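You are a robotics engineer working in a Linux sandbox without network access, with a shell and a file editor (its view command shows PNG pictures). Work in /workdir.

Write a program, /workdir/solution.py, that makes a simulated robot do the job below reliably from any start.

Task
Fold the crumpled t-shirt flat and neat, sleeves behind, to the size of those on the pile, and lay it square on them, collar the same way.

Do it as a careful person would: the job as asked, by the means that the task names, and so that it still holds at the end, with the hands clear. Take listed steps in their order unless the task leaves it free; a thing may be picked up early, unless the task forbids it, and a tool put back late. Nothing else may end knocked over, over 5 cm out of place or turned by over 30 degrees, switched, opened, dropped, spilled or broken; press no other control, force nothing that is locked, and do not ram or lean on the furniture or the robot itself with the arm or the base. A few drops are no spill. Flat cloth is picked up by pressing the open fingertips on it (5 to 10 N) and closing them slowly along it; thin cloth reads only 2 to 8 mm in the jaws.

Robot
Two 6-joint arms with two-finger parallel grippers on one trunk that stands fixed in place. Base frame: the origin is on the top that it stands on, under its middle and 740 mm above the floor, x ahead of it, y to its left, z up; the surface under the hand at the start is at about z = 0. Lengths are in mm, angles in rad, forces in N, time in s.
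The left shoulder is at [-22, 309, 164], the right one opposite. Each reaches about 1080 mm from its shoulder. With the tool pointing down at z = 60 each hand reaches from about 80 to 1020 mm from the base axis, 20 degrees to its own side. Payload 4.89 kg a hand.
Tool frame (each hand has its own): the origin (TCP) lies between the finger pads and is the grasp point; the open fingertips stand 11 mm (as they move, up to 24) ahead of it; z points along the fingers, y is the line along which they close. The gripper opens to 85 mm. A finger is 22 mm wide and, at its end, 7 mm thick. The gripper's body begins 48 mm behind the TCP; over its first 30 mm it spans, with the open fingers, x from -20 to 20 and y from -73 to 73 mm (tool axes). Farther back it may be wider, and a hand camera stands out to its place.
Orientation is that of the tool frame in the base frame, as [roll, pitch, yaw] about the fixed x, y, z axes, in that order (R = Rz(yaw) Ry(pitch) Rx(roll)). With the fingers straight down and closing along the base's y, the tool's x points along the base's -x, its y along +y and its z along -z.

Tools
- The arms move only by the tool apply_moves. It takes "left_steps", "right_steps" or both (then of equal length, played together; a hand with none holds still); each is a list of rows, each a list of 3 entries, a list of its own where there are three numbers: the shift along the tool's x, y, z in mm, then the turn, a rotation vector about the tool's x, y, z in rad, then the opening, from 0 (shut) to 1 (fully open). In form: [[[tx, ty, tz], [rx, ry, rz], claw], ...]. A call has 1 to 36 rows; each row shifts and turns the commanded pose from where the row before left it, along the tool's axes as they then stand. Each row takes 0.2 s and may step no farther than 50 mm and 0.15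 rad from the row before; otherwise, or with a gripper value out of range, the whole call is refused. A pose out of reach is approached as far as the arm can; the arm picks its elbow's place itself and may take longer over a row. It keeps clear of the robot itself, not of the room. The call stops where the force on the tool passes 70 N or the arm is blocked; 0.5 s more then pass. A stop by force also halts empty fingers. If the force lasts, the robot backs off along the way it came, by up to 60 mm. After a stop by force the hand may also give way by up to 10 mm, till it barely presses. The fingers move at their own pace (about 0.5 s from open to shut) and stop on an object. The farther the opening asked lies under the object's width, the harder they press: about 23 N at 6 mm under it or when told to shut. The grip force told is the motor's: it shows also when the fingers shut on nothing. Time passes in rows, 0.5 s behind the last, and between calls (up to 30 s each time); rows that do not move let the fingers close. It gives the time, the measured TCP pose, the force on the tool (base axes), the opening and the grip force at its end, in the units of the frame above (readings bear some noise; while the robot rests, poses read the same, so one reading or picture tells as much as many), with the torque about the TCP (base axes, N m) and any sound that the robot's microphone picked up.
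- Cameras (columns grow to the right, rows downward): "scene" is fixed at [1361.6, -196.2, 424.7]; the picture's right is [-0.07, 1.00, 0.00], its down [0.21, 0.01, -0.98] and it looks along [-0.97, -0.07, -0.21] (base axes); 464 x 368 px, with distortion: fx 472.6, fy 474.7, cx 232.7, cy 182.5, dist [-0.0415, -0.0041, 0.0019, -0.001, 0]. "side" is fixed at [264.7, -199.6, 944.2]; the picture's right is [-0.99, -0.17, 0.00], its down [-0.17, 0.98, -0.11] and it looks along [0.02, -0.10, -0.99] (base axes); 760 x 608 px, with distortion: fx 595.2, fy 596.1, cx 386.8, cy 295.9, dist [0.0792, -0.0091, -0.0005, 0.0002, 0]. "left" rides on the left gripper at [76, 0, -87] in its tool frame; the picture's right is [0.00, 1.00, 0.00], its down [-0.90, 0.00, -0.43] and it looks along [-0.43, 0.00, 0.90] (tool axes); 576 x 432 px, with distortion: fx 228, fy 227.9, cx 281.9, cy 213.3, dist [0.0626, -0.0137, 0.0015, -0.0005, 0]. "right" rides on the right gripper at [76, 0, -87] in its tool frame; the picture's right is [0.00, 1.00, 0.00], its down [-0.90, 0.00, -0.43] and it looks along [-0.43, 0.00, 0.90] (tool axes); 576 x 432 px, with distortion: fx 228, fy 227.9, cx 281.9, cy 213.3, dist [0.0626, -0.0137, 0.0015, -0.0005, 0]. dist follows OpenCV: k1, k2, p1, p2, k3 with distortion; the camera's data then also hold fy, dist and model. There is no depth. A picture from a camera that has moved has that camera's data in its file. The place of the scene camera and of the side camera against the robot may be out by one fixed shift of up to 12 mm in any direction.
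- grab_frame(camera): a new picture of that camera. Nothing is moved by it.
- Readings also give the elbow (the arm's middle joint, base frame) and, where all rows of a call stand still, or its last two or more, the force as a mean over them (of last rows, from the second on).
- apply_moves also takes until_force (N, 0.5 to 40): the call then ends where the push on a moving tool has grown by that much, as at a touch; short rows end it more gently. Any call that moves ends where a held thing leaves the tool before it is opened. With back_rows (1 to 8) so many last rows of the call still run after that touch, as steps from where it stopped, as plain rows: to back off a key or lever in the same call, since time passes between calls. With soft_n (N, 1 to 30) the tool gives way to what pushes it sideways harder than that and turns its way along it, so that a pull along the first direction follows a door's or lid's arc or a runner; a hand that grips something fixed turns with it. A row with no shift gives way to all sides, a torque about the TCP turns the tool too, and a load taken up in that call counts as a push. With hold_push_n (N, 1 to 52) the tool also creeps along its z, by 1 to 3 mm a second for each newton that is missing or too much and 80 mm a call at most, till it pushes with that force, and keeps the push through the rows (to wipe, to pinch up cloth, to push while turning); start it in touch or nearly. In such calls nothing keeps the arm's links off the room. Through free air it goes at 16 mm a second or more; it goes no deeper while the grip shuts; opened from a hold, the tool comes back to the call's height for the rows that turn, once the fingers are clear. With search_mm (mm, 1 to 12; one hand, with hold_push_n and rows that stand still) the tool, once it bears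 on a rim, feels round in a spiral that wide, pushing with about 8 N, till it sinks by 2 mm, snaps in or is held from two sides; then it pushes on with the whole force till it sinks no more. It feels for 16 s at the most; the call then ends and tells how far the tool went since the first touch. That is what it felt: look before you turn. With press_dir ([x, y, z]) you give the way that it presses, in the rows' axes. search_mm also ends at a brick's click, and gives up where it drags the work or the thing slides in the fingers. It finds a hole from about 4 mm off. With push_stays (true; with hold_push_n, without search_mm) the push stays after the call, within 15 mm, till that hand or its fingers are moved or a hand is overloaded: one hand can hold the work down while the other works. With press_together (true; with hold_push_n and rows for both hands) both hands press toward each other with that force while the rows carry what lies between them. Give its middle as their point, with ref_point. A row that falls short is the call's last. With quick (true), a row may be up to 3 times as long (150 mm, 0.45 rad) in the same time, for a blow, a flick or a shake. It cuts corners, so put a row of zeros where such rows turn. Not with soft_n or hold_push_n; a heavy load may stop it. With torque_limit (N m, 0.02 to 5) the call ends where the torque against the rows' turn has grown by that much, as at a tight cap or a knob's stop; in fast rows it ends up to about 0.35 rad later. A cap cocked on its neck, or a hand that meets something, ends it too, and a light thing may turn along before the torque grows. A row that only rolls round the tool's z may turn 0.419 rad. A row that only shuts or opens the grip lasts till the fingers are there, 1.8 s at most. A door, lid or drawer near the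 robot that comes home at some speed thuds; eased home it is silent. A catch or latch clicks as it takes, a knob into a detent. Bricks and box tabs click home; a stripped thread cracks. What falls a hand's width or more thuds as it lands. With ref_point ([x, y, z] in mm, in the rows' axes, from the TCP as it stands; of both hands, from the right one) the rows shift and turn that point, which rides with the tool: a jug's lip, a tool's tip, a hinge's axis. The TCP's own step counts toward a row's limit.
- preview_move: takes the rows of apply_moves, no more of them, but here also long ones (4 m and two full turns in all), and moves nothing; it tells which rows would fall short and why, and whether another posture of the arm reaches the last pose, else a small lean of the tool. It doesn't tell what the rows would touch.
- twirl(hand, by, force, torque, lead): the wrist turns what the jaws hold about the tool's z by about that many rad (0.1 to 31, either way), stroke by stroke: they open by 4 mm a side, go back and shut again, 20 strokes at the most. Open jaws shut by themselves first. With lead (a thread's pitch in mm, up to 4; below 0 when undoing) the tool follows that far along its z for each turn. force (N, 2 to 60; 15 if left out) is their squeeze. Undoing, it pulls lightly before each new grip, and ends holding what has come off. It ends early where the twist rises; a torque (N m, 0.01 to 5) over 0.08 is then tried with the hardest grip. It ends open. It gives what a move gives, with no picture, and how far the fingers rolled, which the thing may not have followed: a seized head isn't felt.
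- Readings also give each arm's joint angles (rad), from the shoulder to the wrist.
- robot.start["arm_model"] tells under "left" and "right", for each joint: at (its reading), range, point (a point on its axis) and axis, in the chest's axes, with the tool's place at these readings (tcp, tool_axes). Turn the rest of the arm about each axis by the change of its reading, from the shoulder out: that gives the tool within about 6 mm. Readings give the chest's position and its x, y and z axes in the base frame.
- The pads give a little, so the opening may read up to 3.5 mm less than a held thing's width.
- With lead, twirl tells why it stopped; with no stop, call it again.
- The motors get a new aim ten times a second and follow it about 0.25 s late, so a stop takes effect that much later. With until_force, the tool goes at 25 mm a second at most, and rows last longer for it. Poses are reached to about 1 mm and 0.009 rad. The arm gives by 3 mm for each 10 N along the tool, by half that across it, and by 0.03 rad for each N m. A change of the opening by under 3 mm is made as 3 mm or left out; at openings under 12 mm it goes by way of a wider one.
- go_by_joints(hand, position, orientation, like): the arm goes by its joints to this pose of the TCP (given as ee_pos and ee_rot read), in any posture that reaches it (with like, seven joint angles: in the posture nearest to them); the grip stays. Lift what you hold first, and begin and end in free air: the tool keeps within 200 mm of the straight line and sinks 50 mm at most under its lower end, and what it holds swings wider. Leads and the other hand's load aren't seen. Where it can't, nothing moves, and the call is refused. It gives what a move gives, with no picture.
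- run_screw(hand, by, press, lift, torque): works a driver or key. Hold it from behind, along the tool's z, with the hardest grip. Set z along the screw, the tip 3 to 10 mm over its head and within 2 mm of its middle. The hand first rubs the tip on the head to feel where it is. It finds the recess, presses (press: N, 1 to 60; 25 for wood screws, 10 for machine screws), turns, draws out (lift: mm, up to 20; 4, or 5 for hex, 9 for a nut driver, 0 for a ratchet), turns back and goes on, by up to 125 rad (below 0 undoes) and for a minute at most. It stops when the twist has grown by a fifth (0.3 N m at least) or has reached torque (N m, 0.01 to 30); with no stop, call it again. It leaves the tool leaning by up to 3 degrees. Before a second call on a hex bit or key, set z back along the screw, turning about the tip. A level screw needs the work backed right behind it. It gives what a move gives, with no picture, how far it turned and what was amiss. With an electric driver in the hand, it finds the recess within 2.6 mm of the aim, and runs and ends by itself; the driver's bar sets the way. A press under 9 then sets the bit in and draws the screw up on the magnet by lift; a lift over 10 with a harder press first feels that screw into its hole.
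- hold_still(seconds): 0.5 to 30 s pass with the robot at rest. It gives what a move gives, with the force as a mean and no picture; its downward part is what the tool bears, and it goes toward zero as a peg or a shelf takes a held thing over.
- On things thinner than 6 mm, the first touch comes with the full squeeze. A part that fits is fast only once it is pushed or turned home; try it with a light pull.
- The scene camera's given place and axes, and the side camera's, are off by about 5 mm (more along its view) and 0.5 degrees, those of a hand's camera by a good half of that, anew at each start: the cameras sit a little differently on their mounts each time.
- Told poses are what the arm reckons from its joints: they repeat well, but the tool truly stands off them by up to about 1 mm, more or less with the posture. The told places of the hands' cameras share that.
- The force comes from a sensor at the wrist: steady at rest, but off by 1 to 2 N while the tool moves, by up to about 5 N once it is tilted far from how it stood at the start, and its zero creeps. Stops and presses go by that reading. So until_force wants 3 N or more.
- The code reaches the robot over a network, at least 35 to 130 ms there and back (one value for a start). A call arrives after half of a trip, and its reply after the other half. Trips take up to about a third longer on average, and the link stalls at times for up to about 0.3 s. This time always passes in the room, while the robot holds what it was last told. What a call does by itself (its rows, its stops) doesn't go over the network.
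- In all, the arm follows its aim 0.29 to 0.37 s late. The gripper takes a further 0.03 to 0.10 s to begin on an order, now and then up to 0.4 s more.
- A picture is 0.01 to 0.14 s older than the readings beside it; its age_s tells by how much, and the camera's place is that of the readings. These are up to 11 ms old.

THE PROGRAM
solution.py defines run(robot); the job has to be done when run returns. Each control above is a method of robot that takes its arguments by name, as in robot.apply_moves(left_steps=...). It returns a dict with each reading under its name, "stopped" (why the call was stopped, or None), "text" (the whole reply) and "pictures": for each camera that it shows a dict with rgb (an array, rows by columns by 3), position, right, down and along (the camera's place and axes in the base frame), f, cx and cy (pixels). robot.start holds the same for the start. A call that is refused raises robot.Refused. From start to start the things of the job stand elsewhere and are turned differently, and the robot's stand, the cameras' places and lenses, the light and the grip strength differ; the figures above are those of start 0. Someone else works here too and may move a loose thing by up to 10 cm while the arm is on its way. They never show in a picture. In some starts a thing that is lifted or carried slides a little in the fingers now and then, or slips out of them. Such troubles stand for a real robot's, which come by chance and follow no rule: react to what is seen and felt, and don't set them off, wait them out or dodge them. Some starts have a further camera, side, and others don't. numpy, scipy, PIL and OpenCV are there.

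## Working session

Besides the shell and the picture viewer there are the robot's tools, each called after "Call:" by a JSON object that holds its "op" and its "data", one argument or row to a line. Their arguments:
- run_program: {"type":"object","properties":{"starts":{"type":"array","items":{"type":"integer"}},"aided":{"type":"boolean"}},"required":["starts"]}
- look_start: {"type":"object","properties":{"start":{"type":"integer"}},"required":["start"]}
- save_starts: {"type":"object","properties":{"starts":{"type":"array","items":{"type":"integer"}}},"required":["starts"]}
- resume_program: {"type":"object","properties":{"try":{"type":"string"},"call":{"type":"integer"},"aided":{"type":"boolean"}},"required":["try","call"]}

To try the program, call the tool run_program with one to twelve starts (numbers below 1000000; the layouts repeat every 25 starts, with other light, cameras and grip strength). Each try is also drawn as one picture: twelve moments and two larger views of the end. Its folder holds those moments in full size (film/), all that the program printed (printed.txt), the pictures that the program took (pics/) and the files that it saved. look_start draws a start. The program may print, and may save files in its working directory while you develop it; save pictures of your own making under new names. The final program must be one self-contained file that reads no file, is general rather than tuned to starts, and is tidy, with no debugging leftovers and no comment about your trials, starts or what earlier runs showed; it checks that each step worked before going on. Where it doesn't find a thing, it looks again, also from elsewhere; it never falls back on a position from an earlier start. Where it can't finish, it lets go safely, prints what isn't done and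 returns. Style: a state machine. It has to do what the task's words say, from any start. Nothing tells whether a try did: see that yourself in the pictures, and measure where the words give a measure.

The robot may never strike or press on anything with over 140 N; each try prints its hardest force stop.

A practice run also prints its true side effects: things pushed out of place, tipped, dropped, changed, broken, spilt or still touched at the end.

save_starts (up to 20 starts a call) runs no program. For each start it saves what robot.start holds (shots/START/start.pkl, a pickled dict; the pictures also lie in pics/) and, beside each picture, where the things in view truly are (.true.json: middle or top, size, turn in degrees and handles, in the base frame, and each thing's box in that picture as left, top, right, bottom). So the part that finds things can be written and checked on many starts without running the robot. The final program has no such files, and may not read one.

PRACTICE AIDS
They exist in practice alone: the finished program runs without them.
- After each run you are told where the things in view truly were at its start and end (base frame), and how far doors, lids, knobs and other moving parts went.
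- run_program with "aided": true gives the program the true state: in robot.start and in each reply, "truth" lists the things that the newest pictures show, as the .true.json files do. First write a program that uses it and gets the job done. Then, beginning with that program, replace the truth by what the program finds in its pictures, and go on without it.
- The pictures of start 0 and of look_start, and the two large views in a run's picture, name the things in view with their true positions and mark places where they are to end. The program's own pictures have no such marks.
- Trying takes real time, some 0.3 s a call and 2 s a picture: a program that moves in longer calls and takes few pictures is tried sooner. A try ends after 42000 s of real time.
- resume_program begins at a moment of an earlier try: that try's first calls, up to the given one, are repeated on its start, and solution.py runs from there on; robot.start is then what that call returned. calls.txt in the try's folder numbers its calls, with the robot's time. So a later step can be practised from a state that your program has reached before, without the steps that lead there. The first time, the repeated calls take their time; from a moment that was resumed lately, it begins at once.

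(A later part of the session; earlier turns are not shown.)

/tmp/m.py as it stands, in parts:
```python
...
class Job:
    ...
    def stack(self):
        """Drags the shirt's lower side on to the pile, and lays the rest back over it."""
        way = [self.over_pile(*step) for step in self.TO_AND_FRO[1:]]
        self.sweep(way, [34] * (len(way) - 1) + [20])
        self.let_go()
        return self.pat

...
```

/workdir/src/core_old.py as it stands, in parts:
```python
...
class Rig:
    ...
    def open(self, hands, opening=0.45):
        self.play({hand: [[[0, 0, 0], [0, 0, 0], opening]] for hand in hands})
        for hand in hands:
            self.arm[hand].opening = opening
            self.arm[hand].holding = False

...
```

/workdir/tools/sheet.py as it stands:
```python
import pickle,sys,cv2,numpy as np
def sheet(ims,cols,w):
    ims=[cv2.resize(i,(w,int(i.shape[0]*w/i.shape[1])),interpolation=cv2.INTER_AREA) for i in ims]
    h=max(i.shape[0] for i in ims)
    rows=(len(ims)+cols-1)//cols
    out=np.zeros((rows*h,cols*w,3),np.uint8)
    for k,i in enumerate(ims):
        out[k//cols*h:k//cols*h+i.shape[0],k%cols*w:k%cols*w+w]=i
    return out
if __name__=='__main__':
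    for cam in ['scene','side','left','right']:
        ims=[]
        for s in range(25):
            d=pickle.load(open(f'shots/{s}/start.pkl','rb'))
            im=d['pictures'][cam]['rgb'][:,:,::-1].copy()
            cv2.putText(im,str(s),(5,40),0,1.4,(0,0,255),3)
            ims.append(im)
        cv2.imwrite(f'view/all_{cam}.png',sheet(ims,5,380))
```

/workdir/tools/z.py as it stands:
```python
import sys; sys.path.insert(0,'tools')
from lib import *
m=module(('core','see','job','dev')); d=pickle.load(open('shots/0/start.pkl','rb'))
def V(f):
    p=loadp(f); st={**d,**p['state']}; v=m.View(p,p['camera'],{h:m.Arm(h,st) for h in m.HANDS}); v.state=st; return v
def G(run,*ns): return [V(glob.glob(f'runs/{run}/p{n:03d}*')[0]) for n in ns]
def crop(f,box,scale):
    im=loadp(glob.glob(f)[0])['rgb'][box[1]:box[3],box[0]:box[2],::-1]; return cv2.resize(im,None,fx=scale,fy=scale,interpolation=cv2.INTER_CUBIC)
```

Call:
{"op": "run_program", "data": {
  "starts": [100,101,102,103,104,105,106,108,109,110,111,112]
}}

```text
start 100: the program ran to its end; ended at 187 s after 81 calls; force stops 0; side effects: none; picture: runs/026_start100/film.png
truly, at the start (base frame, mm): blue work t-shirt middle [310.0, -197.0, 16.0], its own corners (two of the hem, then the upper outer ends) [[358.0, -182.0, 36.0], [266.0, -102.0, 38.0], [250.0, -196.0, 35.0], [386.0, -223.0, 43.0]], the middle of its top edge [216.0, -293.0, 35.0], 30% lying open; folded blue t-shirt middle [346.0, 294.0, 29.0], turned 91.0 degrees; folded blue t-shirt middle [329.0, 289.0, 9.0], turned 89.0 degrees
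truly, at the end (base frame, mm): blue work t-shirt middle [357.0, 295.0, 49.0], its own corners (two of the hem, then the upper outer ends) [[204.0, 245.0, 40.0], [213.0, 322.0, 41.0], [313.0, 234.0, 40.0], [305.0, 348.0, 49.0]], the middle of its top edge [175.0, 292.0, 41.0], 29% lying open
Done: the shirt lies folded on the pile.

start 101: the program ran to its end; ended at 200 s after 90 calls; force stops 0; side effects: none; picture: runs/026_start101/film.png
truly, at the start (base frame, mm): blue work t-shirt middle [304.0, -154.0, 16.0], its own corners (two of the hem, then the upper outer ends) [[349.0, -131.0, 36.0], [245.0, -66.0, 38.0], [245.0, -162.0, 35.0], [384.0, -167.0, 43.0]], the middle of its top edge [228.0, -264.0, 35.0], 30% lying open
truly, at the end (base frame, mm): blue work t-shirt middle [362.0, 292.0, 50.0], its own corners (two of the hem, then the upper outer ends) [[226.0, 226.0, 41.0], [249.0, 294.0, 47.0], [305.0, 223.0, 40.0], [303.0, 342.0, 49.0]], the middle of its top edge [173.0, 298.0, 41.0], 30% lying open
Done: the shirt lies folded on the pile.

start 102: the program ran to its end; ended at 188 s after 84 calls; force stops 0; side effects: none; picture: runs/026_start102/film.png
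truly, at the start (base frame, mm): blue work t-shirt middle [289.0, -202.0, 16.0], its own corners (two of the hem, then the upper outer ends) [[324.0, -165.0, 36.0], [204.0, -140.0, 38.0], [236.0, -230.0, 35.0], [369.0, -187.0, 43.0]], the middle of its top edge [255.0, -331.0, 35.0], 29% lying open
truly, at the end (base frame, mm): blue work t-shirt middle [352.0, 295.0, 50.0], its own corners (two of the hem, then the upper outer ends) [[200.0, 251.0, 40.0], [206.0, 329.0, 41.0], [304.0, 235.0, 40.0], [303.0, 349.0, 49.0]], the middle of its top edge [171.0, 292.0, 41.0], 28% lying open
Done: the shirt lies folded on the pile.

start 103: the program ran to its end; ended at 290 s after 137 calls; force stops 0; side effects: none; picture: runs/026_start103/film.png
truly, at the start (base frame, mm): blue work t-shirt middle [281.0, -151.0, 16.0], its own corners (two of the hem, then the upper outer ends) [[324.0, -125.0, 36.0], [216.0, -68.0, 38.0], [223.0, -164.0, 35.0], [362.0, -158.0, 43.0]], the middle of its top edge [214.0, -266.0, 35.0], 29% lying open
truly, at the end (base frame, mm): blue work t-shirt middle [361.0, 294.0, 49.0], its own corners (two of the hem, then the upper outer ends) [[219.0, 239.0, 41.0], [234.0, 316.0, 41.0], [307.0, 227.0, 40.0], [298.0, 345.0, 49.0]], the middle of its top edge [170.0, 290.0, 41.0], 30% lying open
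Done: the shirt lies folded on the pile.

start 104: the program ran to its end; ended at 225 s after 97 calls; force stops 0; side effects: none; picture: runs/026_start104/film.png
truly, at the start (base frame, mm): blue work t-shirt middle [270.0, -202.0, 16.0], its own corners (two of the hem, then the upper outer ends) [[303.0, -164.0, 36.0], [183.0, -144.0, 38.0], [218.0, -232.0, 35.0], [349.0, -184.0, 43.0]], the middle of its top edge [241.0, -333.0, 35.0], 29% lying open; folded blue t-shirt middle [347.0, 294.0, 29.0], turned 91.0 degrees; folded blue t-shirt middle [329.0, 289.0, 9.0], turned 89.0 degrees
truly, at the end (base frame, mm): blue work t-shirt middle [359.0, 290.0, 50.0], its own corners (two of the hem, then the upper outer ends) [[218.0, 220.0, 41.0], [236.0, 294.0, 41.0], [302.0, 219.0, 40.0], [309.0, 336.0, 49.0]], the middle of its top edge [174.0, 293.0, 41.0], 29% lying open
Done: the shirt lies folded on the pile.

start 105: the program ran to its end; ended at 206 s after 83 calls; force stops 0; side effects: none; picture: runs/026_start105/film.png
truly, at the start (base frame, mm): blue work t-shirt middle [284.0, -181.0, 16.0], its own corners (two of the hem, then the upper outer ends) [[334.0, -175.0, 36.0], [259.0, -78.0, 38.0], [225.0, -168.0, 35.0], [354.0, -221.0, 43.0]], the middle of its top edge [174.0, -257.0, 35.0], 30% lying open
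truly, at the end (base frame, mm): blue work t-shirt middle [366.0, 294.0, 49.0], its own corners (two of the hem, then the upper outer ends) [[224.0, 248.0, 41.0], [247.0, 299.0, 41.0], [312.0, 217.0, 40.0], [304.0, 351.0, 48.0]], the middle of its top edge [175.0, 294.0, 41.0], 29% lying open
Done: the shirt lies folded on the pile.

start 106: the program ran to its end; ended at 288 s after 119 calls; force stops 0; side effects: none; picture: runs/026_start106/film.png
truly, at the start (base frame, mm): blue work t-shirt middle [298.0, -200.0, 16.0], its own corners (two of the hem, then the upper outer ends) [[346.0, -185.0, 36.0], [253.0, -105.0, 38.0], [238.0, -199.0, 35.0], [374.0, -226.0, 43.0]], the middle of its top edge [205.0, -297.0, 35.0], 30% lying open; folded blue t-shirt middle [347.0, 294.0, 29.0], turned 91.0 degrees
truly, at the end (base frame, mm): blue work t-shirt middle [366.0, 291.0, 49.0], its own corners (two of the hem, then the upper outer ends) [[207.0, 268.0, 41.0], [246.0, 304.0, 41.0], [343.0, 226.0, 40.0], [313.0, 351.0, 48.0]], the middle of its top edge [184.0, 301.0, 41.0], 29% lying open
Done: the shirt lies folded on the pile.

start 108: the program ran to its end; ended at 322 s after 139 calls; force stops 0; side effects: none; picture: runs/026_start108/film.png
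truly, at the start (base frame, mm): blue work t-shirt middle [286.0, -156.0, 16.0], its own corners (two of the hem, then the upper outer ends) [[332.0, -136.0, 36.0], [232.0, -66.0, 38.0], [226.0, -161.0, 35.0], [365.0, -173.0, 43.0]], the middle of its top edge [204.0, -262.0, 35.0], 30% lying open
truly, at the end (base frame, mm): blue work t-shirt middle [373.0, 295.0, 49.0], its own corners (two of the hem, then the upper outer ends) [[244.0, 271.0, 42.0], [255.0, 336.0, 41.0], [342.0, 237.0, 40.0], [288.0, 352.0, 49.0]], the middle of its top edge [179.0, 306.0, 41.0], 30% lying open
Done: the shirt lies folded on the pile.

start 109: the program ran to its end; ended at 219 s after 89 calls; force stops 0; side effects: none; picture: runs/026_start109/film.png
truly, at the start (base frame, mm): blue work t-shirt middle [326.0, -277.0, 16.0], its own corners (two of the hem, then the upper outer ends) [[370.0, -253.0, 36.0], [264.0, -192.0, 38.0], [267.0, -287.0, 35.0], [406.0, -288.0, 43.0]], the middle of its top edge [253.0, -389.0, 35.0], 30% lying open; folded blue t-shirt middle [347.0, 244.0, 29.0], turned 91.0 degrees; folded blue t-shirt middle [329.0, 239.0, 9.0], turned 89.0 degrees
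truly, at the end (base frame, mm): blue work t-shirt middle [370.0, 242.0, 49.0], its own corners (two of the hem, then the upper outer ends) [[232.0, 189.0, 41.0], [251.0, 262.0, 47.0], [321.0, 178.0, 40.0], [302.0, 294.0, 49.0]], the middle of its top edge [180.0, 248.0, 41.0], 30% lying open
Done: the shirt lies folded on the pile.

start 110: the program ran to its end; ended at 509 s after 219 calls; force stops 0; side effects: none; picture: runs/026_start110/film.png
truly, at the start (base frame, mm): blue work t-shirt middle [274.0, -186.0, 16.0], its own corners (two of the hem, then the upper outer ends) [[323.0, -172.0, 36.0], [232.0, -90.0, 38.0], [214.0, -184.0, 35.0], [350.0, -213.0, 43.0]], the middle of its top edge [180.0, -281.0, 35.0], 30% lying open
truly, at the end (base frame, mm): blue work t-shirt middle [367.0, 289.0, 49.0], its own corners (two of the hem, then the upper outer ends) [[224.0, 241.0, 41.0], [258.0, 298.0, 41.0], [322.0, 218.0, 40.0], [300.0, 339.0, 49.0]], the middle of its top edge [175.0, 294.0, 41.0], 30% lying open
Done: the shirt lies folded on the pile.

start 111: the program ran to its end; ended at 203 s after 85 calls; force stops 0; side effects: none; picture: runs/026_start111/film.png
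truly, at the start (base frame, mm): blue work t-shirt middle [296.0, -234.0, 16.0], its own corners (two of the hem, then the upper outer ends) [[335.0, -202.0, 36.0], [218.0, -163.0, 38.0], [240.0, -256.0, 35.0], [377.0, -229.0, 43.0]], the middle of its top edge [248.0, -359.0, 35.0], 29% lying open
truly, at the end (base frame, mm): blue work t-shirt middle [363.0, 298.0, 49.0], its own corners (two of the hem, then the upper outer ends) [[212.0, 248.0, 40.0], [223.0, 331.0, 41.0], [327.0, 247.0, 40.0], [301.0, 354.0, 49.0]], the middle of its top edge [182.0, 293.0, 41.0], 29% lying open
Done: the shirt lies folded on the pile.

start 112: the program ran to its end; ended at 330 s after 137 calls; force stops 0; side effects: none; picture: runs/026_start112/film.png
truly, at the start (base frame, mm): blue work t-shirt middle [338.0, -174.0, 16.0], its own corners (two of the hem, then the upper outer ends) [[384.0, -154.0, 36.0], [284.0, -84.0, 38.0], [278.0, -179.0, 35.0], [417.0, -192.0, 43.0]], the middle of its top edge [256.0, -280.0, 35.0], 30% lying open
truly, at the end (base frame, mm): blue work t-shirt middle [368.0, 292.0, 48.0], its own corners (two of the hem, then the upper outer ends) [[221.0, 242.0, 41.0], [253.0, 315.0, 41.0], [329.0, 226.0, 40.0], [296.0, 346.0, 49.0]], the middle of its top edge [175.0, 297.0, 41.0], 30% lying open
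Done: the shirt lies folded on the pile.
```

```bash
cd /workdir && ls runs/026_start100 runs/026_start100/film && ls runs/026_start100/pics | tail -20 && cat runs/026_start100/printed.txt | head && tail -15 runs/026_start100/calls.txt | cut -c1-220 && cat tools/t40.py
```

```text
runs/026_start100:
calls.txt
film
film.png
pics
printed.txt
solution.py

runs/026_start100/film:
00_0s.png
01_15s.png
02_28s.png
03_45s.png
04_58s.png
05_74s.png
06_95s.png
07_111s.png
08_126s.png
09_143s.png
10_169s.png
11_187s.png
047_left.json
047_left.png
048_right.json
048_right.png
050_left.json
050_left.png
051_right.json
051_right.png
056_left.json
056_left.png
057_right.json
057_right.png
070_left.json
070_left.png
086_left.json
086_left.png
089_left.json
089_left.png
103_left.json
103_left.png
Done: the shirt lies folded on the pile.
67 138.3 s apply_moves
68 138.4 s grab_frame
69 142.6 s apply_moves
70 142.7 s grab_frame
71 147.2 s apply_moves
72 155.6 s apply_moves
73 161.5 s apply_moves
74 169.4 s apply_moves
75 170.7 s apply_moves
76 171.8 s apply_moves
77 176.1 s apply_moves
78 177.4 s apply_moves
79 184.3 s apply_moves
80 186.8 s apply_moves
81 186.8 s grab_frame
import sys; sys.path.insert(0,'tools')
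from z import *
import re,ast
def top(views,z,box,sc=2):
    xs=np.arange(box[0],box[1],1/sc); ys=np.arange(box[2],box[3],1/sc)
    g=np.stack(np.broadcast_arrays(xs[:,None],ys[None,:],z),-1).astype('f4')
    u,v,ok=views.project(g)
    return cv2.remap(views.rgb,u.astype('f4'),v.astype('f4'),cv2.INTER_CUBIC)[:,:,::-1].copy()
ims=[]
for run in sys.argv[1:]:
    f=sorted(glob.glob(f'runs/{run}/p*_inspect_left.pkl'))
    if not f: continue
    v=V(f[-1]); log=open(f'runs/{run}/log.txt').read()
    t=ast.literal_eval(re.search(r'FINAL (.*)',log).group(1))
    py=244 if int(run.split('start')[1])%25 in(9,20) else 294
    box=(130,590,py-190,py+190); sc=1.25
    im=top(v,55.,box,sc)
    px=lambda p:(int((p[1]-box[2])*sc),int((p[0]-box[0])*sc))
    cv2.rectangle(im,px((347-186,py-143)),px((347+186,py+143)),(0,128,255),1)
    cv2.polylines(im,[np.array([px(c) for c in t['corners']])],True,(0,255,0),1)
    for n,c in zip(['HR','HL','SL','SR','N'],t['own_corners']+[t['neck']]):
        cv2.circle(im,px(c),3,(0,255,255),1); cv2.putText(im,n,px(c),0,0.4,(0,255,255),1)
    cv2.putText(im,run,(4,14),0,0.5,(255,0,255),1)
    print(run,{k:v for k,v in t.items() if k!='name'})
    print(re.findall(r'pile \[.*',log))
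    ims.append(im)
from sheet import sheet
cv2.imwrite('view/a.png',sheet(ims,4,ims[0].shape[1]))
```

View /workdir/runs/026_start100/film.png

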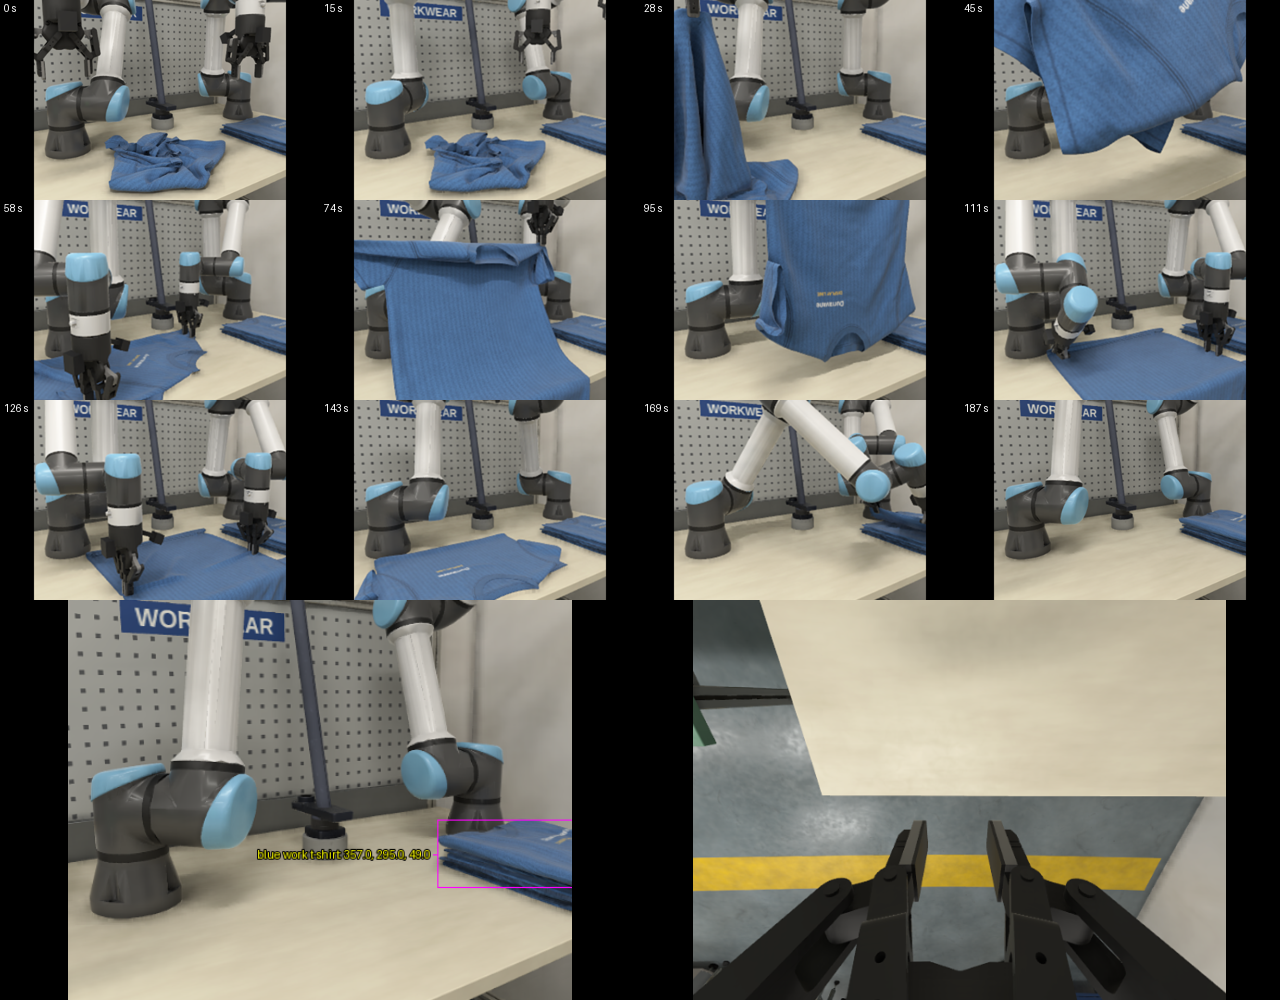

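```bash
cd /workdir && cat src/see.py | sed -n 1,175p; cat runs/026_start100/pics/103_left.json; cat tools/sheet.py
```

```text
class Outline:
    """A t-shirt's outline, flat or folded down to a size: u across from the middle, v down from the collar's tips."""
    LENGTH, HALF, NECK, SLEEVE = 660.0, 236.0, np.array([0.0, 17.0]), np.array([365.0, 185.0])
    BAND = np.array([78.0, 97.0])
    SIDE = np.array([NECK, (45, 12), (78, 0), (93, 18), (206, 68), SLEEVE, (277, 307), (HALF, 283), (HALF, LENGTH)])
    CELL, LOW = 4.0, np.array([-1000.0, -700.0])
    AROUND = np.stack(np.meshgrid(*[[0, -1, 1]] * 3), -1).reshape(-1, 3) * [1 / 280, 1, 1]

    def __init__(self, width=None, length=LENGTH):
        side = self.SIDE if width is None else np.r_[self.SIDE[:4], [(width / 2, self.top(width / 2)), (width / 2, length)]]
        self.corners = np.r_[side, side[:0:-1] * [-1, 1]]
        inside = np.zeros((2000, 2000), np.uint8)
        cv2.fillPoly(inside, [np.round(self.corners - self.LOW).astype(np.int32)], 1)
        self.field = np.ascontiguousarray(signed_distance(inside)[::int(self.CELL), ::int(self.CELL)])

    def outside(self, u, v):
        """How far points lie outside the outline; below zero within it."""
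        column, row = (((np.atleast_2d(w) - low) / self.CELL).astype(np.float32) for w, low in zip((u, v), self.LOW))
        return cv2.remap(self.field, column, row, cv2.INTER_LINEAR, borderMode=cv2.BORDER_REPLICATE)

    @classmethod
    def top(cls, u):
        return float(np.interp(abs(u), cls.SIDE[:6, 0], cls.SIDE[:6, 1]))

    @staticmethod
    def material(poses, spots):
        """The (u, v) of spots; a pose is the shirt's turn and the (u, v) of the spots' origin."""
        turn, u, v = (np.reshape(poses, (-1, 3))[:, k, None].astype(np.float32) for k in range(3))
        a, b = np.asarray(spots, np.float32).reshape(-1, 2).T
        return u + b * np.cos(turn) + a * np.sin(turn), v + b * np.sin(turn) - a * np.cos(turn)

    @staticmethod
    def spots(pose, points):
        du, dv = (np.reshape(points, (-1, 2)) - pose[1:]).T
        return np.c_[du * math.sin(pose[0]) - dv * math.cos(pose[0]), du * math.cos(pose[0]) + dv * math.sin(pose[0])]

    def settle(self, pose, spots, weights, stiffness=0.0, steps=(8, 6, 4, 3, 2, 1, 1)):
        """The pose near a given one that best lays the outline on spots of a border."""
        first = pose
        for step in steps:
            tries = pose + self.AROUND * step
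            costs = np.minimum(np.abs(self.outside(*self.material(tries, spots))), 10 + 2 * step) @ weights
            pose = tries[np.argmin(costs / weights.sum() + stiffness * np.abs(tries - first) @ [280, 1, 1])]
        return pose


class Frame:
    """Axes on the table: a along a line, b to its right."""

    def __init__(self, origin, along):
        self.origin, self.along = np.asarray(origin, float), unit(along)
        self.across, self.stretch = self.along[::-1] * [1, -1], 1.0

    def local(self, places):
        return (np.reshape(places, (-1, 2)) - self.origin) @ np.array([self.along / self.stretch, self.across]).T

    def world(self, spots):
        return self.origin + np.reshape(spots, (-1, 2)) @ np.array([self.along * self.stretch, self.across])


class Sight:
    """What one look shows of the loose shirt: where it lies, and where the table is bare."""

    def __init__(self, plan, cloth, known):
        self.plan, self.cloth = plan, cloth
        self.bare = known & (1 - cloth)
        self.gap = signed_distance(cloth) * plan.CELL
        self.middle = plan.xy[cloth > 0].mean(0)
        self.rim = plan.places(rim(cloth))
        self.border = self.rim[plan.sample(cv2.erode(known | cloth, disc(3)), self.rim) > 0]

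    def depth(self, places):
        return -self.plan.sample(self.gap, places)

    def inward(self, place, depth):
        """The nearest place that lies so deep within the cloth, and the way in."""
        deep = self.plan.xy[self.gap <= -min(depth, -self.gap.min())]
        grip = deep[np.argmin(np.linalg.norm(deep - place, axis=1))].astype(float)
        cloth = self.plan.xy[self.cloth > 0]
        return grip, heading(cloth[np.linalg.norm(cloth - grip, axis=1) < 90].mean(0) - place)

    def shows_print(self, places):
        """Whether the print on the chest is seen; places maps (u, v) to the table."""
        chest = cv2.fillConvexPoly(np.zeros_like(self.cloth), self.plan.pixels(places([(-130, 120), (130, 120), (130, 260), (-130, 260)])), 1)
        return ((chest > 0) & (self.gap < -8) & (self.plan.tint < 0.5) & self.plan.seen).sum() * self.plan.CELL ** 2 > 100


FLAT = Outline()
Grip = namedtuple("Grip", "point place ridge cost")


class Lay:
    """The outline fitted to a shirt that lies folded over once, along the line that it was held by."""
    MIRROR, STRETCHES = np.array([[1, 1], [1, -1]]), (0.97, 0.985, 1.0, 1.015, 1.03, 1.045)

    def __init__(self, sight, held):
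        """held are the places where the hands let go."""
        self.sight = sight
        self.crease = self.find_crease(held)
        sparse = np.zeros(sight.cloth.shape, bool)
        sparse[::18, ::18] = True
        groups = [sight.border[::max(1, len(sight.border) // 130)], sight.plan.xy[sparse & (sight.gap < -12)],
                  sight.plan.xy[sparse & (sight.bare > 0) & (sight.gap > 12) & (sight.gap < 170)]]
        groups = [spots[spots[:, 1] > 18] for spots in map(self.crease.local, groups)]
        self.kind = np.concatenate([np.full(len(spots), k) for k, spots in enumerate(groups)])
        self.spots = np.concatenate(groups)
        self.held = self.crease.local(held) * [1, 0]
        nearest = np.linalg.norm(self.spots[:, None] - self.held, axis=2).min(1)
        weights = np.interp(nearest, [60, 200], [0.3, 1.0]) * np.array([1.0, 0.5, 0.5])[self.kind]
        self.weights = (weights / max(weights[self.kind == 0].sum(), 1)).astype(np.float32)
        self.halves, self.misfit = self.search() if len(groups[0]) > 20 else (np.zeros((2, 3)), 9.0)
        self.collar = None
        collar, support = self.fitted(Outline.NECK, range(-60, 61, 15), 0.0)
        if support > 0.65:
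            self.collar = collar
        printed = sight.shows_print(self.chest)
        self.right_side = self.find_right_side(printed)
        self.margin = 15.0 if printed else 32.0

    def find_crease(self, held):
        crease = Frame(np.mean(held, axis=0), np.subtract(*held))
        for band in (70, 25, 10):
            a, b = crease.local(self.sight.border).T
            on = (np.abs(a) < dist(*held) / 2 - 50) & (np.abs(b) < band)
            if on.sum() > 30:
                slope, offset = np.polyfit(a[on], b[on], 1)
                crease = Frame(crease.origin + offset * crease.across, crease.along + slope * crease.across)
        return crease

    def misfits(self, halves, stretch, cap, step=1):
        """How badly each pair of poses, for the half as it lies and the half folded over, explains the sight."""
        spots, kind = self.spots[::step] / [stretch, 1], self.kind[::step]
        out = np.minimum(*(FLAT.outside(*FLAT.material(halves[:, k], spots * self.MIRROR[k])) for k in (0, 1)))
        wrong = np.maximum(out * (kind != 2), -out * (kind != 1))
        loose = np.clip(FLAT.outside(*FLAT.material(halves.mean(1), self.held)) - 30, 0, 100).sum(1)
        apart = np.abs(halves[:, 0] - halves[:, 1]) @ [280, 1, 1]
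        return np.minimum(wrong, cap) @ self.weights[::step] * step / cap + loose / 400 + apart / 1000 + abs(stretch - 1) / 2

    def refine(self, halves, stretch, rounds):
        moves = np.concatenate([Outline.AROUND[:, None] * np.array(which)[:, None] for which in ((1, 1), (1, 0), (0, 1))])
        for step, cap, keep in rounds:
            tries = halves[:keep, None] + moves * step
            costs = self.misfits(tries.reshape(-1, 2, 3), stretch, cap).reshape(len(tries), -1)
            halves = tries[range(len(tries)), costs.argmin(1)][np.argsort(costs.min(1))]
        return float(costs.min()), stretch, halves

    def search(self):
        """Tries all poses coarsely, then refines the best with the shirt a little longer or shorter."""
        grid = np.meshgrid(np.radians(np.arange(-180, 180, 6)), np.arange(0, 250, 25), np.arange(50, 660, 25))
        halves = np.stack(grid, -1).reshape(-1, 1, 3).repeat(2, axis=1)
        halves = halves[np.argsort(self.misfits(halves, 1.0, 45, 2))]
        halves = self.refine(halves, 1.0, ((14, 40, 120), (12, 35, 100), (10, 30, 70), (8, 30, 50)))[2]
        rounds = ((12, 25, 24), (8, 25, 16), (8, 25, 10), (6, 25, 8), (4, 25, 5), (4, 25, 3), (2, 25, 2), (2, 25, 1), (1, 25, 1))
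        misfit, self.crease.stretch, halves = min(self.refine(halves, stretch, rounds) for stretch in self.STRETCHES)
        self.held[:, 0] /= self.crease.stretch
        return halves[0], misfit

    def half_of(self, point):
        return int(sum(FLAT.spots(pose, point)[0, 1] for pose in self.halves) < 0)

    def on_half(self, half, pose, points):
        return self.crease.world(FLAT.spots(pose, points) * self.MIRROR[half])

    def place(self, point, pose=None):
        half = self.half_of(point)
        return self.on_half(half, self.halves[half] if pose is None else pose, point)[0]

    def fitted(self, point, shifts=(0,), stiffness=0.06):
        """The pose by the border round one point alone, and how much of that border bears it out."""
        half = self.half_of(point)
        pose = self.collar if self.collar is not None and half == self.half_of(Outline.NECK) else self.halves[half]
        centre = FLAT.spots(pose, point)[0]
        spots = self.crease.local(self.sight.border)
{"position": [282.9, 271.9, 614.1], "right": [-0.0018, 1.0, 0.0011], "down": [0.9031, 0.0011, 0.4295], "along": [0.4295, 0.0017, -0.9031], "f": 228.0, "cx": 281.9, "cy": 213.3, "fy": 227.9, "dist": [0.0626, -0.0137, 0.0015, -0.0005, 0], "model": "radial", "age_s": 0.031}import pickle,sys,cv2,numpy as np
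def sheet(ims,cols,w):
    ims=[cv2.resize(i,(w,int(i.shape[0]*w/i.shape[1])),interpolation=cv2.INTER_AREA) for i in ims]
    h=max(i.shape[0] for i in ims)
    rows=(len(ims)+cols-1)//cols
    out=np.zeros((rows*h,cols*w,3),np.uint8)
    for k,i in enumerate(ims):
        out[k//cols*h:k//cols*h+i.shape[0],k%cols*w:k%cols*w+w]=i
    return out
if __name__=='__main__':
    for cam in ['scene','side','left','right']:
        ims=[]
        for s in range(25):
            d=pickle.load(open(f'shots/{s}/start.pkl','rb'))
            im=d['pictures'][cam]['rgb'][:,:,::-1].copy()
            cv2.putText(im,str(s),(5,40),0,1.4,(0,0,255),3)
            ims.append(im)
        cv2.imwrite(f'view/all_{cam}.png',sheet(ims,5,380))
```

```bash
cd /workdir && cat src/core.py
```

```text
import math
from collections import namedtuple
from contextlib import suppress

import cv2
import numpy as np
from scipy.spatial.transform import Rotation

HANDS = ("left", "right")
QUARTER = math.pi / 2
UP = np.array([0.0, 0.0, 1.0])


# ---------------------------------------------------------------- geometry

def unit(v):
    v = np.asarray(v, float)
    return v / max(np.linalg.norm(v), 1e-9)


def dist(a, b):
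    return float(np.linalg.norm(np.asarray(a, float)[:2] - np.asarray(b, float)[:2]))


def heading(v):
    return math.atan2(v[1], v[0])


def direction(angle):
    return np.array([math.cos(angle), math.sin(angle)])


def wrap(angle, period=2 * math.pi):
    return (angle + period / 2) % period - period / 2


def tool_axes(pose):
    """A pose is x, y, z, yaw and the lean (x, y) of the fingers out of straight down."""
    lean = Rotation.from_rotvec([pose[5], -pose[4], 0.0])
    return (lean * Rotation.from_euler("z", pose[3])).as_matrix() @ np.diag([-1.0, 1.0, -1.0])


def pose_of(position, axes, near_yaw):
    z = axes[:, 2]
    lean = unit(z[:2]) * math.acos(np.clip(-z[2], -1, 1))
    upright = Rotation.from_rotvec([-lean[1], lean[0], 0.0]).as_matrix() @ axes
    yaw = near_yaw + wrap(heading(-upright[:, 0]) - near_yaw)
    return np.r_[position, yaw, lean]


def clearance(limbs, others):
    """The smallest gap between two sets of capsules."""
    (a, ra), (b, rb) = ((np.concatenate([np.linspace(p, q, 9) for p, q, _ in group]),
                         np.repeat([radius for _, _, radius in group], 9)) for group in (limbs, others))
    return float((np.linalg.norm(a[:, None] - b, axis=2) - ra[:, None] - rb).min())


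# ---------------------------------------------------------------- the robot

class Stopped(Exception):
    """A move ended early: the cloth slipped out, or an arm met something."""


class Arm:
    """The build of one arm, its readings, and the pose and opening that it was last told."""
    UPPER, FORE, LINK, OFFSET, WRIST, FINGER = 425.0, 392.0, 100.0, 133.0, 242.0, 26.0
    NEAREST, SPAN, BACK = 280.0, 790.0, -160.0
    LEANS = np.array([(x, y) for x in range(-36, 37) for y in range(-36, 37) if math.hypot(x, y) <= 36]) * 0.04

    def __init__(self, name, start):
        self.name = name
        self.base = np.array(start["arm_model"][name]["point"][0]) + start["chest position"]
        self.side = np.sign(self.base[1])
        self.opening, self.holding = 1.0, False
        self.read(start)
        self.pose = pose_of(self.position, self.turn, 0.0)

    def read(self, reply):
        self.position = np.array(reply[self.name + "_ee_pos"], float)
        self.turn = Rotation.from_euler("xyz", reply[self.name + "_ee_rot"]).as_matrix()
        self.force = np.array(reply[self.name + "_contact_force"], float)
        self.width = reply[self.name + "_width"]

    def plane(self, wrist):
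        """The heading of the arm's plane, and how far along it a wrist place lies."""
        x, y = wrist[..., 0] - self.base[0], wrist[..., 1] - self.base[1]
        radius = np.maximum(np.hypot(x, y), self.OFFSET + 1)
        return np.arctan2(y, x) + self.side * np.arcsin(self.OFFSET / radius), np.sqrt(radius ** 2 - self.OFFSET ** 2)

    def rise(self, far, high):
        """The upper arm's slope that brings the forearm's end so far out and up."""
        span = np.hypot(far, high)
        bend = (self.UPPER ** 2 + span ** 2 - self.FORE ** 2) / (2 * self.UPPER * span)
        return np.arctan2(high, far) + np.arccos(np.clip(bend, -1, 1))

    def limbs(self, pose=None):
        """The arm as capsules (end, end, radius), as it stands or at a pose."""
        tcp, (x, y, z) = (self.position, self.turn.T) if pose is None else (pose[:3], tool_axes(pose).T)
        base, wrist = self.base, tcp - self.WRIST * z
        ahead = np.r_[direction(self.plane(wrist)[0]), 0]
        out = self.side * np.cross(ahead, UP)
        link = self.side * unit(np.cross(out, z))
        knee = wrist - self.OFFSET * out - self.LINK * link
        rise = self.rise((knee - base) @ ahead, knee[2] - base[2])
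        elbow = base + self.UPPER * (math.cos(rise) * ahead + math.sin(rise) * UP)
        return [(base * [1, 1, 0], base + 20 * UP, 78), (base, base + 163 * out, 68),
                (base + 138 * out, elbow + 138 * out, 60), (elbow + 163 * out, elbow + 7 * out, 68),
                (elbow + 7 * out, knee + 7 * out, 50), (knee - 13 * out, knee + self.OFFSET * out, 52),
                (wrist - 120 * link, wrist, 52), (wrist - 25 * z, tcp - 90 * z, 52),
                (tcp - 90 * z + 76 * x, tcp - 90 * z, 30), (tcp - 60 * z - 45 * y, tcp - 60 * z + 45 * y, 32),
                (tcp - 60 * z, tcp + 10 * z, 15 + self.width / 2)]

    def reaches(self, place, leans, slack=0.0):
        """For each lean of the tool, whether the arm gets to the place clear of its own base."""
        angle = np.maximum(np.linalg.norm(leans, axis=-1), 1e-6)
        z = np.stack([leans[..., 0] * np.sin(angle) / angle, leans[..., 1] * np.sin(angle) / angle, -np.cos(angle)], -1)
        wrist = np.asarray(place, float) - self.WRIST * z
        plane, far = self.plane(wrist)
        ahead = z[..., 0] * np.cos(plane) + z[..., 1] * np.sin(plane)
        outward = np.arctan2(ahead, -z[..., 2])
        knee = far - self.LINK * np.cos(outward), wrist[..., 2] - self.base[2] - self.LINK * np.sin(outward)
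        elbow = self.base[0] + self.UPPER * np.cos(self.rise(*knee)) * np.cos(plane) + np.minimum(163 * self.side * np.sin(plane), -25)
        nearest = self.NEAREST - np.interp(place[2], [300, 600], [0, 90])
        return ((np.hypot(far, self.OFFSET) > nearest - slack) & (np.hypot(*knee) < self.SPAN + slack)
                & (elbow > self.BACK - slack) & (np.hypot(ahead, z[..., 2]) > 0.45))

    def lean_for(self, place, along=None, prefer=(0.0, 0.0), slack=0.0):
        """The lean nearest to the preferred one, best along a given line, that reaches a place."""
        prefer = np.asarray(prefer, float)
        if self.reaches(place, prefer, slack):
            return prefer
        leans = self.LEANS[self.reaches(place, self.LEANS, slack)]
        if not len(leans):
            return unit(np.asarray(place[:2]) - self.base[:2]) * 1.2
        cost = np.linalg.norm(leans - prefer, axis=1)
        if along is not None:
            cost += 2.5 * np.abs((leans - prefer) @ [-along[1], along[0]])
        return leans[np.argmin(cost)]

    def at(self, place, yaw=None, along=None, prefer=(0.0, 0.0)):
        return np.r_[place, self.pose[3] if yaw is None else yaw, self.lean_for(place, along, prefer)]

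    def tips_at(self, place, yaw, along=None, prefer=(0.0, 0.0)):
        """The pose that puts the shut fingertips at a place."""
        pose = self.at(place + self.FINGER * UP, yaw, along, prefer)
        pose[:3] = place - self.FINGER * tool_axes(pose)[:, 2]
        return pose

    @property
    def tips(self):
        return self.position + self.FINGER * self.turn[:, 2]

    def can_roll(self, pose):
        return abs(self.plane(pose[:3] - self.WRIST * tool_axes(pose)[:, 2])[0] - pose[3]) < 2.85

    def way(self, begin, end, count):
        """Evenly spaced poses from one to another, leaning where the straight way is out of reach."""
        poses = np.linspace(begin, end, count + 1)
        knots = np.linspace(begin, end, 7)
        if not all(self.reaches(knot[:3], knot[4:], 15.0) for knot in knots[1:-1]):
            for knot in knots[1:-1]:
                knot[4:] = self.lean_for(knot[:3], prefer=knot[4:], slack=5.0)
            for axis in (4, 5):
                poses[:, axis] = np.interp(np.linspace(0, 6, count + 1), range(7), knots[:, axis])
        return poses


class Rig:
    """Both arms: straight moves, the fingers and the hands' cameras."""

    def __init__(self, robot):
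        self.robot, self.time = robot, 0.0
        self.arm = {hand: Arm(hand, robot.start) for hand in HANDS}

    def __getitem__(self, hand):
        return self.arm[hand]

    def play(self, rows, **options):
        """Runs one call; returns why it failed, if it did."""
        holders = [arm for arm in self.arm.values() if arm.holding and arm.opening == 0]
        reply = self.robot.apply_moves(**{hand + "_steps": r for hand, r in rows.items()}, **options)
        self.time = reply["time"]
        for arm in self.arm.values():
            arm.read(reply)
            arm.holding = arm.opening == 0 and arm.width > 1.15
        return reply["stopped"] or (None if all(arm.holding for arm in holders) else "the cloth slipped out")

    def resync(self, hands, always=False):
        for hand in hands:
            arm = self.arm[hand]
            if Rotation.from_matrix(arm.turn.T @ tool_axes(arm.pose)).magnitude() > 0.06:
                arm.pose = pose_of(arm.position, arm.turn, arm.pose[3])
            elif always or np.linalg.norm(arm.position - arm.pose[:3]) > 9:
                arm.pose = np.r_[arm.position, arm.pose[3:]]

    def tracks(self, paths, paces):
        """The poses of each row, the hands keeping step from one pose of their paths to the next."""
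        track = {hand: [self.arm[hand].pose] for hand in paths}
        most = 0.27 if max(paces) > 50 else 0.12
        for k, pace in enumerate(paces):
            ends = {hand: np.asarray(path[min(k, len(path) - 1)], float) for hand, path in paths.items()}
            least = max(np.linalg.norm((end - track[hand][-1])[:3]) / pace for hand, end in ends.items())
            for count in range(max(math.ceil(least), 1), 99):
                legs = {hand: self.arm[hand].way(track[hand][-1], end, count) for hand, end in ends.items()}
                steps = np.concatenate([np.diff(leg, axis=0) for leg in legs.values()])
                if np.hypot(steps[:, 3], np.linalg.norm(steps[:, 4:], axis=1)).max() < most:
                    break
            for hand, leg in legs.items():
                track[hand] += list(leg[1:])
        return track

    def room(self, paths):
        """The least gap between the two arms on their way through these poses."""
        track = self.tracks(paths, [60.0] * max(len(path) for path in paths.values()))
        count = len(next(iter(track.values())))
        limbs = [[arm.limbs(pose) for pose in track[hand][1:]] if hand in track else [arm.limbs()] * (count - 1)
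                 for hand, arm in self.arm.items()]
        return min(map(clearance, *limbs))

    def move(self, paths, pace=48.0, opening=None, **options):
        """Moves the hands together through their poses, at so many mm a row."""
        paces = np.broadcast_to(pace, max(len(path) for path in paths.values()))
        track, rows = self.tracks(paths, paces), {}
        for hand, poses in track.items():
            if opening is not None:
                self.arm[hand].opening = opening
            axes = [tool_axes(pose) for pose in poses]
            rows[hand] = [[(axes[i].T @ (poses[i + 1] - poses[i])[:3]).tolist(),
                           Rotation.from_matrix(axes[i].T @ axes[i + 1]).as_rotvec().tolist(), self.arm[hand].opening]
                          for i in range(len(poses) - 1)]
        if max(paces) > 50:
            options["quick"] = True
        for first in range(0, len(next(iter(rows.values()))), 36):
            stopped = self.play({hand: r[first:first + 36] for hand, r in rows.items()}, **options)
            for hand in paths:
                arm, poses = self.arm[hand], track[hand][first:first + 37]
                arm.pose = min(poses, key=lambda p: np.linalg.norm(p[:3] - arm.position)) if stopped else poses[-1]
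            self.resync(paths, always=bool(stopped))
            if stopped:
                raise Stopped(stopped)

    def fingers(self, hands, openings, **options):
        for hand in hands:
            self.arm[hand].opening = openings[-1]
        rows = [[[0, 0, 0], [0, 0, 0], float(opening)] for opening in openings]
        self.play({hand: rows for hand in hands}, **options)
        self.resync(hands, always=bool(options))

    def picture(self, camera):
        return View(self.robot.grab_frame(camera=camera)["pictures"][camera], camera, self.arm)


# ---------------------------------------------------------------- pictures

class View:
    """One picture of a hand's camera, with what of it is hidden by the robot."""

    def __init__(self, picture, camera, arms):
        self.rgb = np.asarray(picture["rgb"])
        self.place = np.array(picture["position"], float)
        self.axes = np.array([picture[k] for k in ("right", "down", "along")], float)
        self.focal = np.array([picture["f"], picture.get("fy", picture["f"])], float)
        self.centre = np.array([picture["cx"], picture["cy"]], float)
        self.lens = list(picture.get("dist", [0.0] * 5))
        self.clear = np.ones(self.rgb.shape[:2], np.uint8)
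        for hand, arm in arms.items():
            self.hide(arm.limbs()[:5] if hand == camera else arm.limbs())
        tips = arms[camera].position + 27 * arms[camera].turn[:, 2] + 14 * arms[camera].turn[:, 0]
        self.clear[int(self.project(tips)[1]):] = 0

    def hide(self, limbs):
        circle = np.array([direction(a) for a in np.linspace(0, 2 * math.pi, 12, endpoint=False)])
        for a, b, radius in limbs:
            for ball in np.linspace(a, b, int(np.linalg.norm(b - a) / 25) + 2):
                ray = ball - self.place
                far = np.linalg.norm(ray)
                if far < 1.1 * radius:
                    continue
                side = unit(np.cross(ray, self.axes[0] + 0.01))
                ring = ball + circle @ [side, np.cross(unit(ray), side)] * radius / math.sqrt(1 - (radius / far) ** 2)
                u, v, ok = self.project(ring)
                if ok.sum() >= 3:
                    cv2.fillConvexPoly(self.clear, cv2.convexHull(np.c_[u, v][ok].astype(np.int32)), 0)

    def project(self, points):
        local = (np.asarray(points, np.float32) - self.place.astype(np.float32)) @ self.axes.T.astype(np.float32)
        depth = np.maximum(local[..., 2], 1.0)
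        x, y = local[..., 0] / depth, local[..., 1] / depth
        r2 = np.minimum(x * x + y * y, 4.0)
        k1, k2, p1, p2, k3 = self.lens
        gain = 1 + r2 * (k1 + r2 * (k2 + r2 * k3))
        u = (x * gain + 2 * p1 * x * y + p2 * (r2 + 2 * x * x)) * float(self.focal[0]) + float(self.centre[0])
        v = (y * gain + 2 * p2 * x * y + p1 * (r2 + 2 * y * y)) * float(self.focal[1]) + float(self.centre[1])
        return u, v, (local[..., 2] > 1) & (x * x + y * y < 36)


class Plan:
    """Pictures laid together as seen from straight above, at one height; colours are relative to the table's."""
    LOW, HIGH, CELL, WORK = np.array([-100.0, -1020.0]), (800.0, 620.0), 2.0, 530.0

    def __init__(self, views, z=4.0):
        xs, ys = (np.arange(a, b, self.CELL, dtype=np.float32) for a, b in zip(self.LOW, self.HIGH))
        grid = np.stack(np.broadcast_arrays(xs[:, None], ys[None, :], np.float32(z)), -1)
        self.xy = grid[..., :2]
        best = np.zeros(grid.shape[:2], np.float32)
        self.colour = np.zeros(grid.shape, np.float32)
        for view in views:
            u, v, ok = view.project(grid)
            u, v = np.where(ok, u, -9).astype(np.float32), v.astype(np.float32)
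            seen = cv2.remap(view.clear, u, v, cv2.INTER_NEAREST) > 0
            seen &= (u > 2) & (v > 2) & (u < view.rgb.shape[1] - 3) & (v < view.rgb.shape[0] - 3)
            near = seen & (grid[..., 0] < self.WORK)
            if near.sum() < 500:
                continue
            colour = cv2.remap(cv2.GaussianBlur(view.rgb.astype(np.float32), (0, 0), 0.6) + 6, u, v, cv2.INTER_LINEAR)
            samples = colour[near][::7]
            colour /= np.median(samples[samples.sum(1) >= np.percentile(samples.sum(1), 75)], axis=0)
            ray = grid - view.place.astype(np.float32)
            worth = seen * np.abs(ray[..., 2]) * 1e6 / np.einsum("ijk,ijk->ij", ray, ray) ** 1.5
            better = worth > best
            best[better], self.colour[better] = worth[better], colour[better]
        self.seen = best > 0
        self.tint = np.log((self.colour[..., 2] + 1e-3) / (self.colour[..., 0] + 1e-3))
        self.blue = cv2.morphologyEx((self.tint > 0.5).astype(np.uint8), cv2.MORPH_OPEN, disc(1))

    def places(self, pixels):
        return self.LOW + np.asarray(pixels, float).reshape(-1, 2)[:, ::-1] * self.CELL

    def pixels(self, places):
        return np.round((np.asarray(places, float).reshape(-1, 2) - self.LOW)[:, ::-1] / self.CELL).astype(np.int32)

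    def sample(self, image, places):
        columns, rows = np.clip(self.pixels(places), 0, np.array(image.shape[1::-1]) - 1).T
        return image[rows, columns]

    def front_edge(self):
        """How far ahead the table ends: where the ground darkens most, in the median over its width."""
        light, ground = self.colour[..., 1], self.seen & (cv2.dilate(self.blue, disc(4)) == 0) & (self.xy[..., 0] > 300)
        fall = np.where(ground[:-6] & ground[6:], light[:-6] - light[6:], 0)
        columns = fall.max(0) > 0.15
        return float(np.median(self.xy[fall.argmax(0)[columns] + 3, 0, 0])) if columns.any() else math.inf


def disc(radius):
    return cv2.getStructuringElement(cv2.MORPH_ELLIPSE, (2 * radius + 1, 2 * radius + 1))


def signed_distance(inside):
    """The distance to a mask's border in cells, below zero within it."""
    within, without = (cv2.distanceTransform(m.astype(np.uint8), cv2.DIST_L2, 5) for m in (inside > 0, inside == 0))
    return np.where(inside > 0, 0.5 - within, without - 0.5).astype(np.float32)


def patches(mask, least):
    """The mask's connected parts with their holes filled, the largest first."""
    contours = cv2.findContours(mask.astype(np.uint8), cv2.RETR_EXTERNAL, cv2.CHAIN_APPROX_NONE)[0]
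    contours = sorted((c for c in contours if cv2.contourArea(c) * Plan.CELL ** 2 > least), key=cv2.contourArea)
    return [cv2.fillPoly(np.zeros(mask.shape, np.uint8), [c], 1) for c in contours[::-1]]


def rim(mask):
    return max(cv2.findContours(mask, cv2.RETR_EXTERNAL, cv2.CHAIN_APPROX_NONE)[0], key=len)[:, 0]
```

```bash
cd /workdir && cat > tools/fin.py <<'EOF'
# final overhead view of un-aided runs against the pile's true box
import sys,glob,json,cv2,numpy as np
sys.path.insert(0,'tools')
from sheet import sheet
def load(f):
    c=json.load(open(f[:-4]+'.json')); c['im']=cv2.imread(f); return c
def project(c,p):
    l=(p-np.array(c['position']))@np.array([c['right'],c['down'],c['along']]).T
    x,y=l[...,0]/l[...,2],l[...,1]/l[...,2]; r=x*x+y*y; k1,k2,p1,p2,k3=c['dist']; g=1+r*(k1+r*(k2+r*k3))
    return ((x*g+2*p1*x*y+p2*(r+2*x*x))*c['f']+c['cx']).astype('f4'),((y*g+2*p2*x*y+p1*(r+2*y*y))*c['fy']+c['cy']).astype('f4')
def top(c,z,box,sc):
    xs=np.arange(box[0],box[1],1/sc); ys=np.arange(box[2],box[3],1/sc)
    g=np.stack(np.broadcast_arrays(xs[:,None],ys[None,:],z),-1)
    return cv2.remap(c['im'],*project(c,g),cv2.INTER_CUBIC)
def over_pile(run):
    fs=[f for f in sorted(glob.glob(f'runs/{run}/pics/*_left.png'))]
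    return [c for c in map(load,fs) if c['position'][2]>590 and c['position'][1]>180]
if __name__=='__main__':
    cols=int(sys.argv[1]); sc=float(sys.argv[2]); ims=[]
    for run in sys.argv[3:]:
        bare=run.endswith('b'); run=run.rstrip('b')
        cs=over_pile(run); c=cs[0] if bare else cs[-1]
        py=244 if int(run.split('start')[1])%25 in(9,20) else 294
        box=(130,580,py-180,py+180)
        im=top(c,39. if bare else 55.,box,sc)
        R=np.array([[np.cos(.0175),-np.sin(.0175)],[np.sin(.0175),np.cos(.0175)]])
        q=np.array([(-186,-143),(186,-143),(186,143),(-186,143)])@R.T+(347,py)
        cv2.polylines(im,[np.round((q-[box[0],box[2]])[:,::-1]*sc).astype('i4')],True,(0,128,255),1)
        cv2.putText(im,run+(' pile' if bare else ''),(4,14),0,0.5,(255,0,255),1)
        print(run,len(cs)); ims.append(im)
    cv2.imwrite('view/a.png',sheet(ims,cols,ims[0].shape[1]))
EOF
python3 tools/fin.py 4 1.25 026_start100b 026_start100 026_start101 026_start102 026_start103 026_start104 026_start105 026_start106; for s in 100 101 102 103 104 105 106 108 109 110 111 112; do echo $s $(ls runs/026_start$s/pics/*.png | wc -l) $(cat runs/026_start$s/printed.txt); done
```

```text
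026_start100 3
026_start100 3
026_start101 3
026_start102 3
026_start103 4
026_start104 3
026_start105 3
026_start106 3
100 24 Done: the shirt lies folded on the pile.
101 26 Done: the shirt lies folded on the pile.
102 24 Done: the shirt lies folded on the pile.
103 37 Done: the shirt lies folded on the pile.
104 25 Done: the shirt lies folded on the pile.
105 24 Done: the shirt lies folded on the pile.
106 28 Done: the shirt lies folded on the pile.
108 33 Done: the shirt lies folded on the pile.
109 23 Done: the shirt lies folded on the pile.
110 44 Done: the shirt lies folded on the pile.
111 22 Done: the shirt lies folded on the pile.
112 31 Done: the shirt lies folded on the pile.
```

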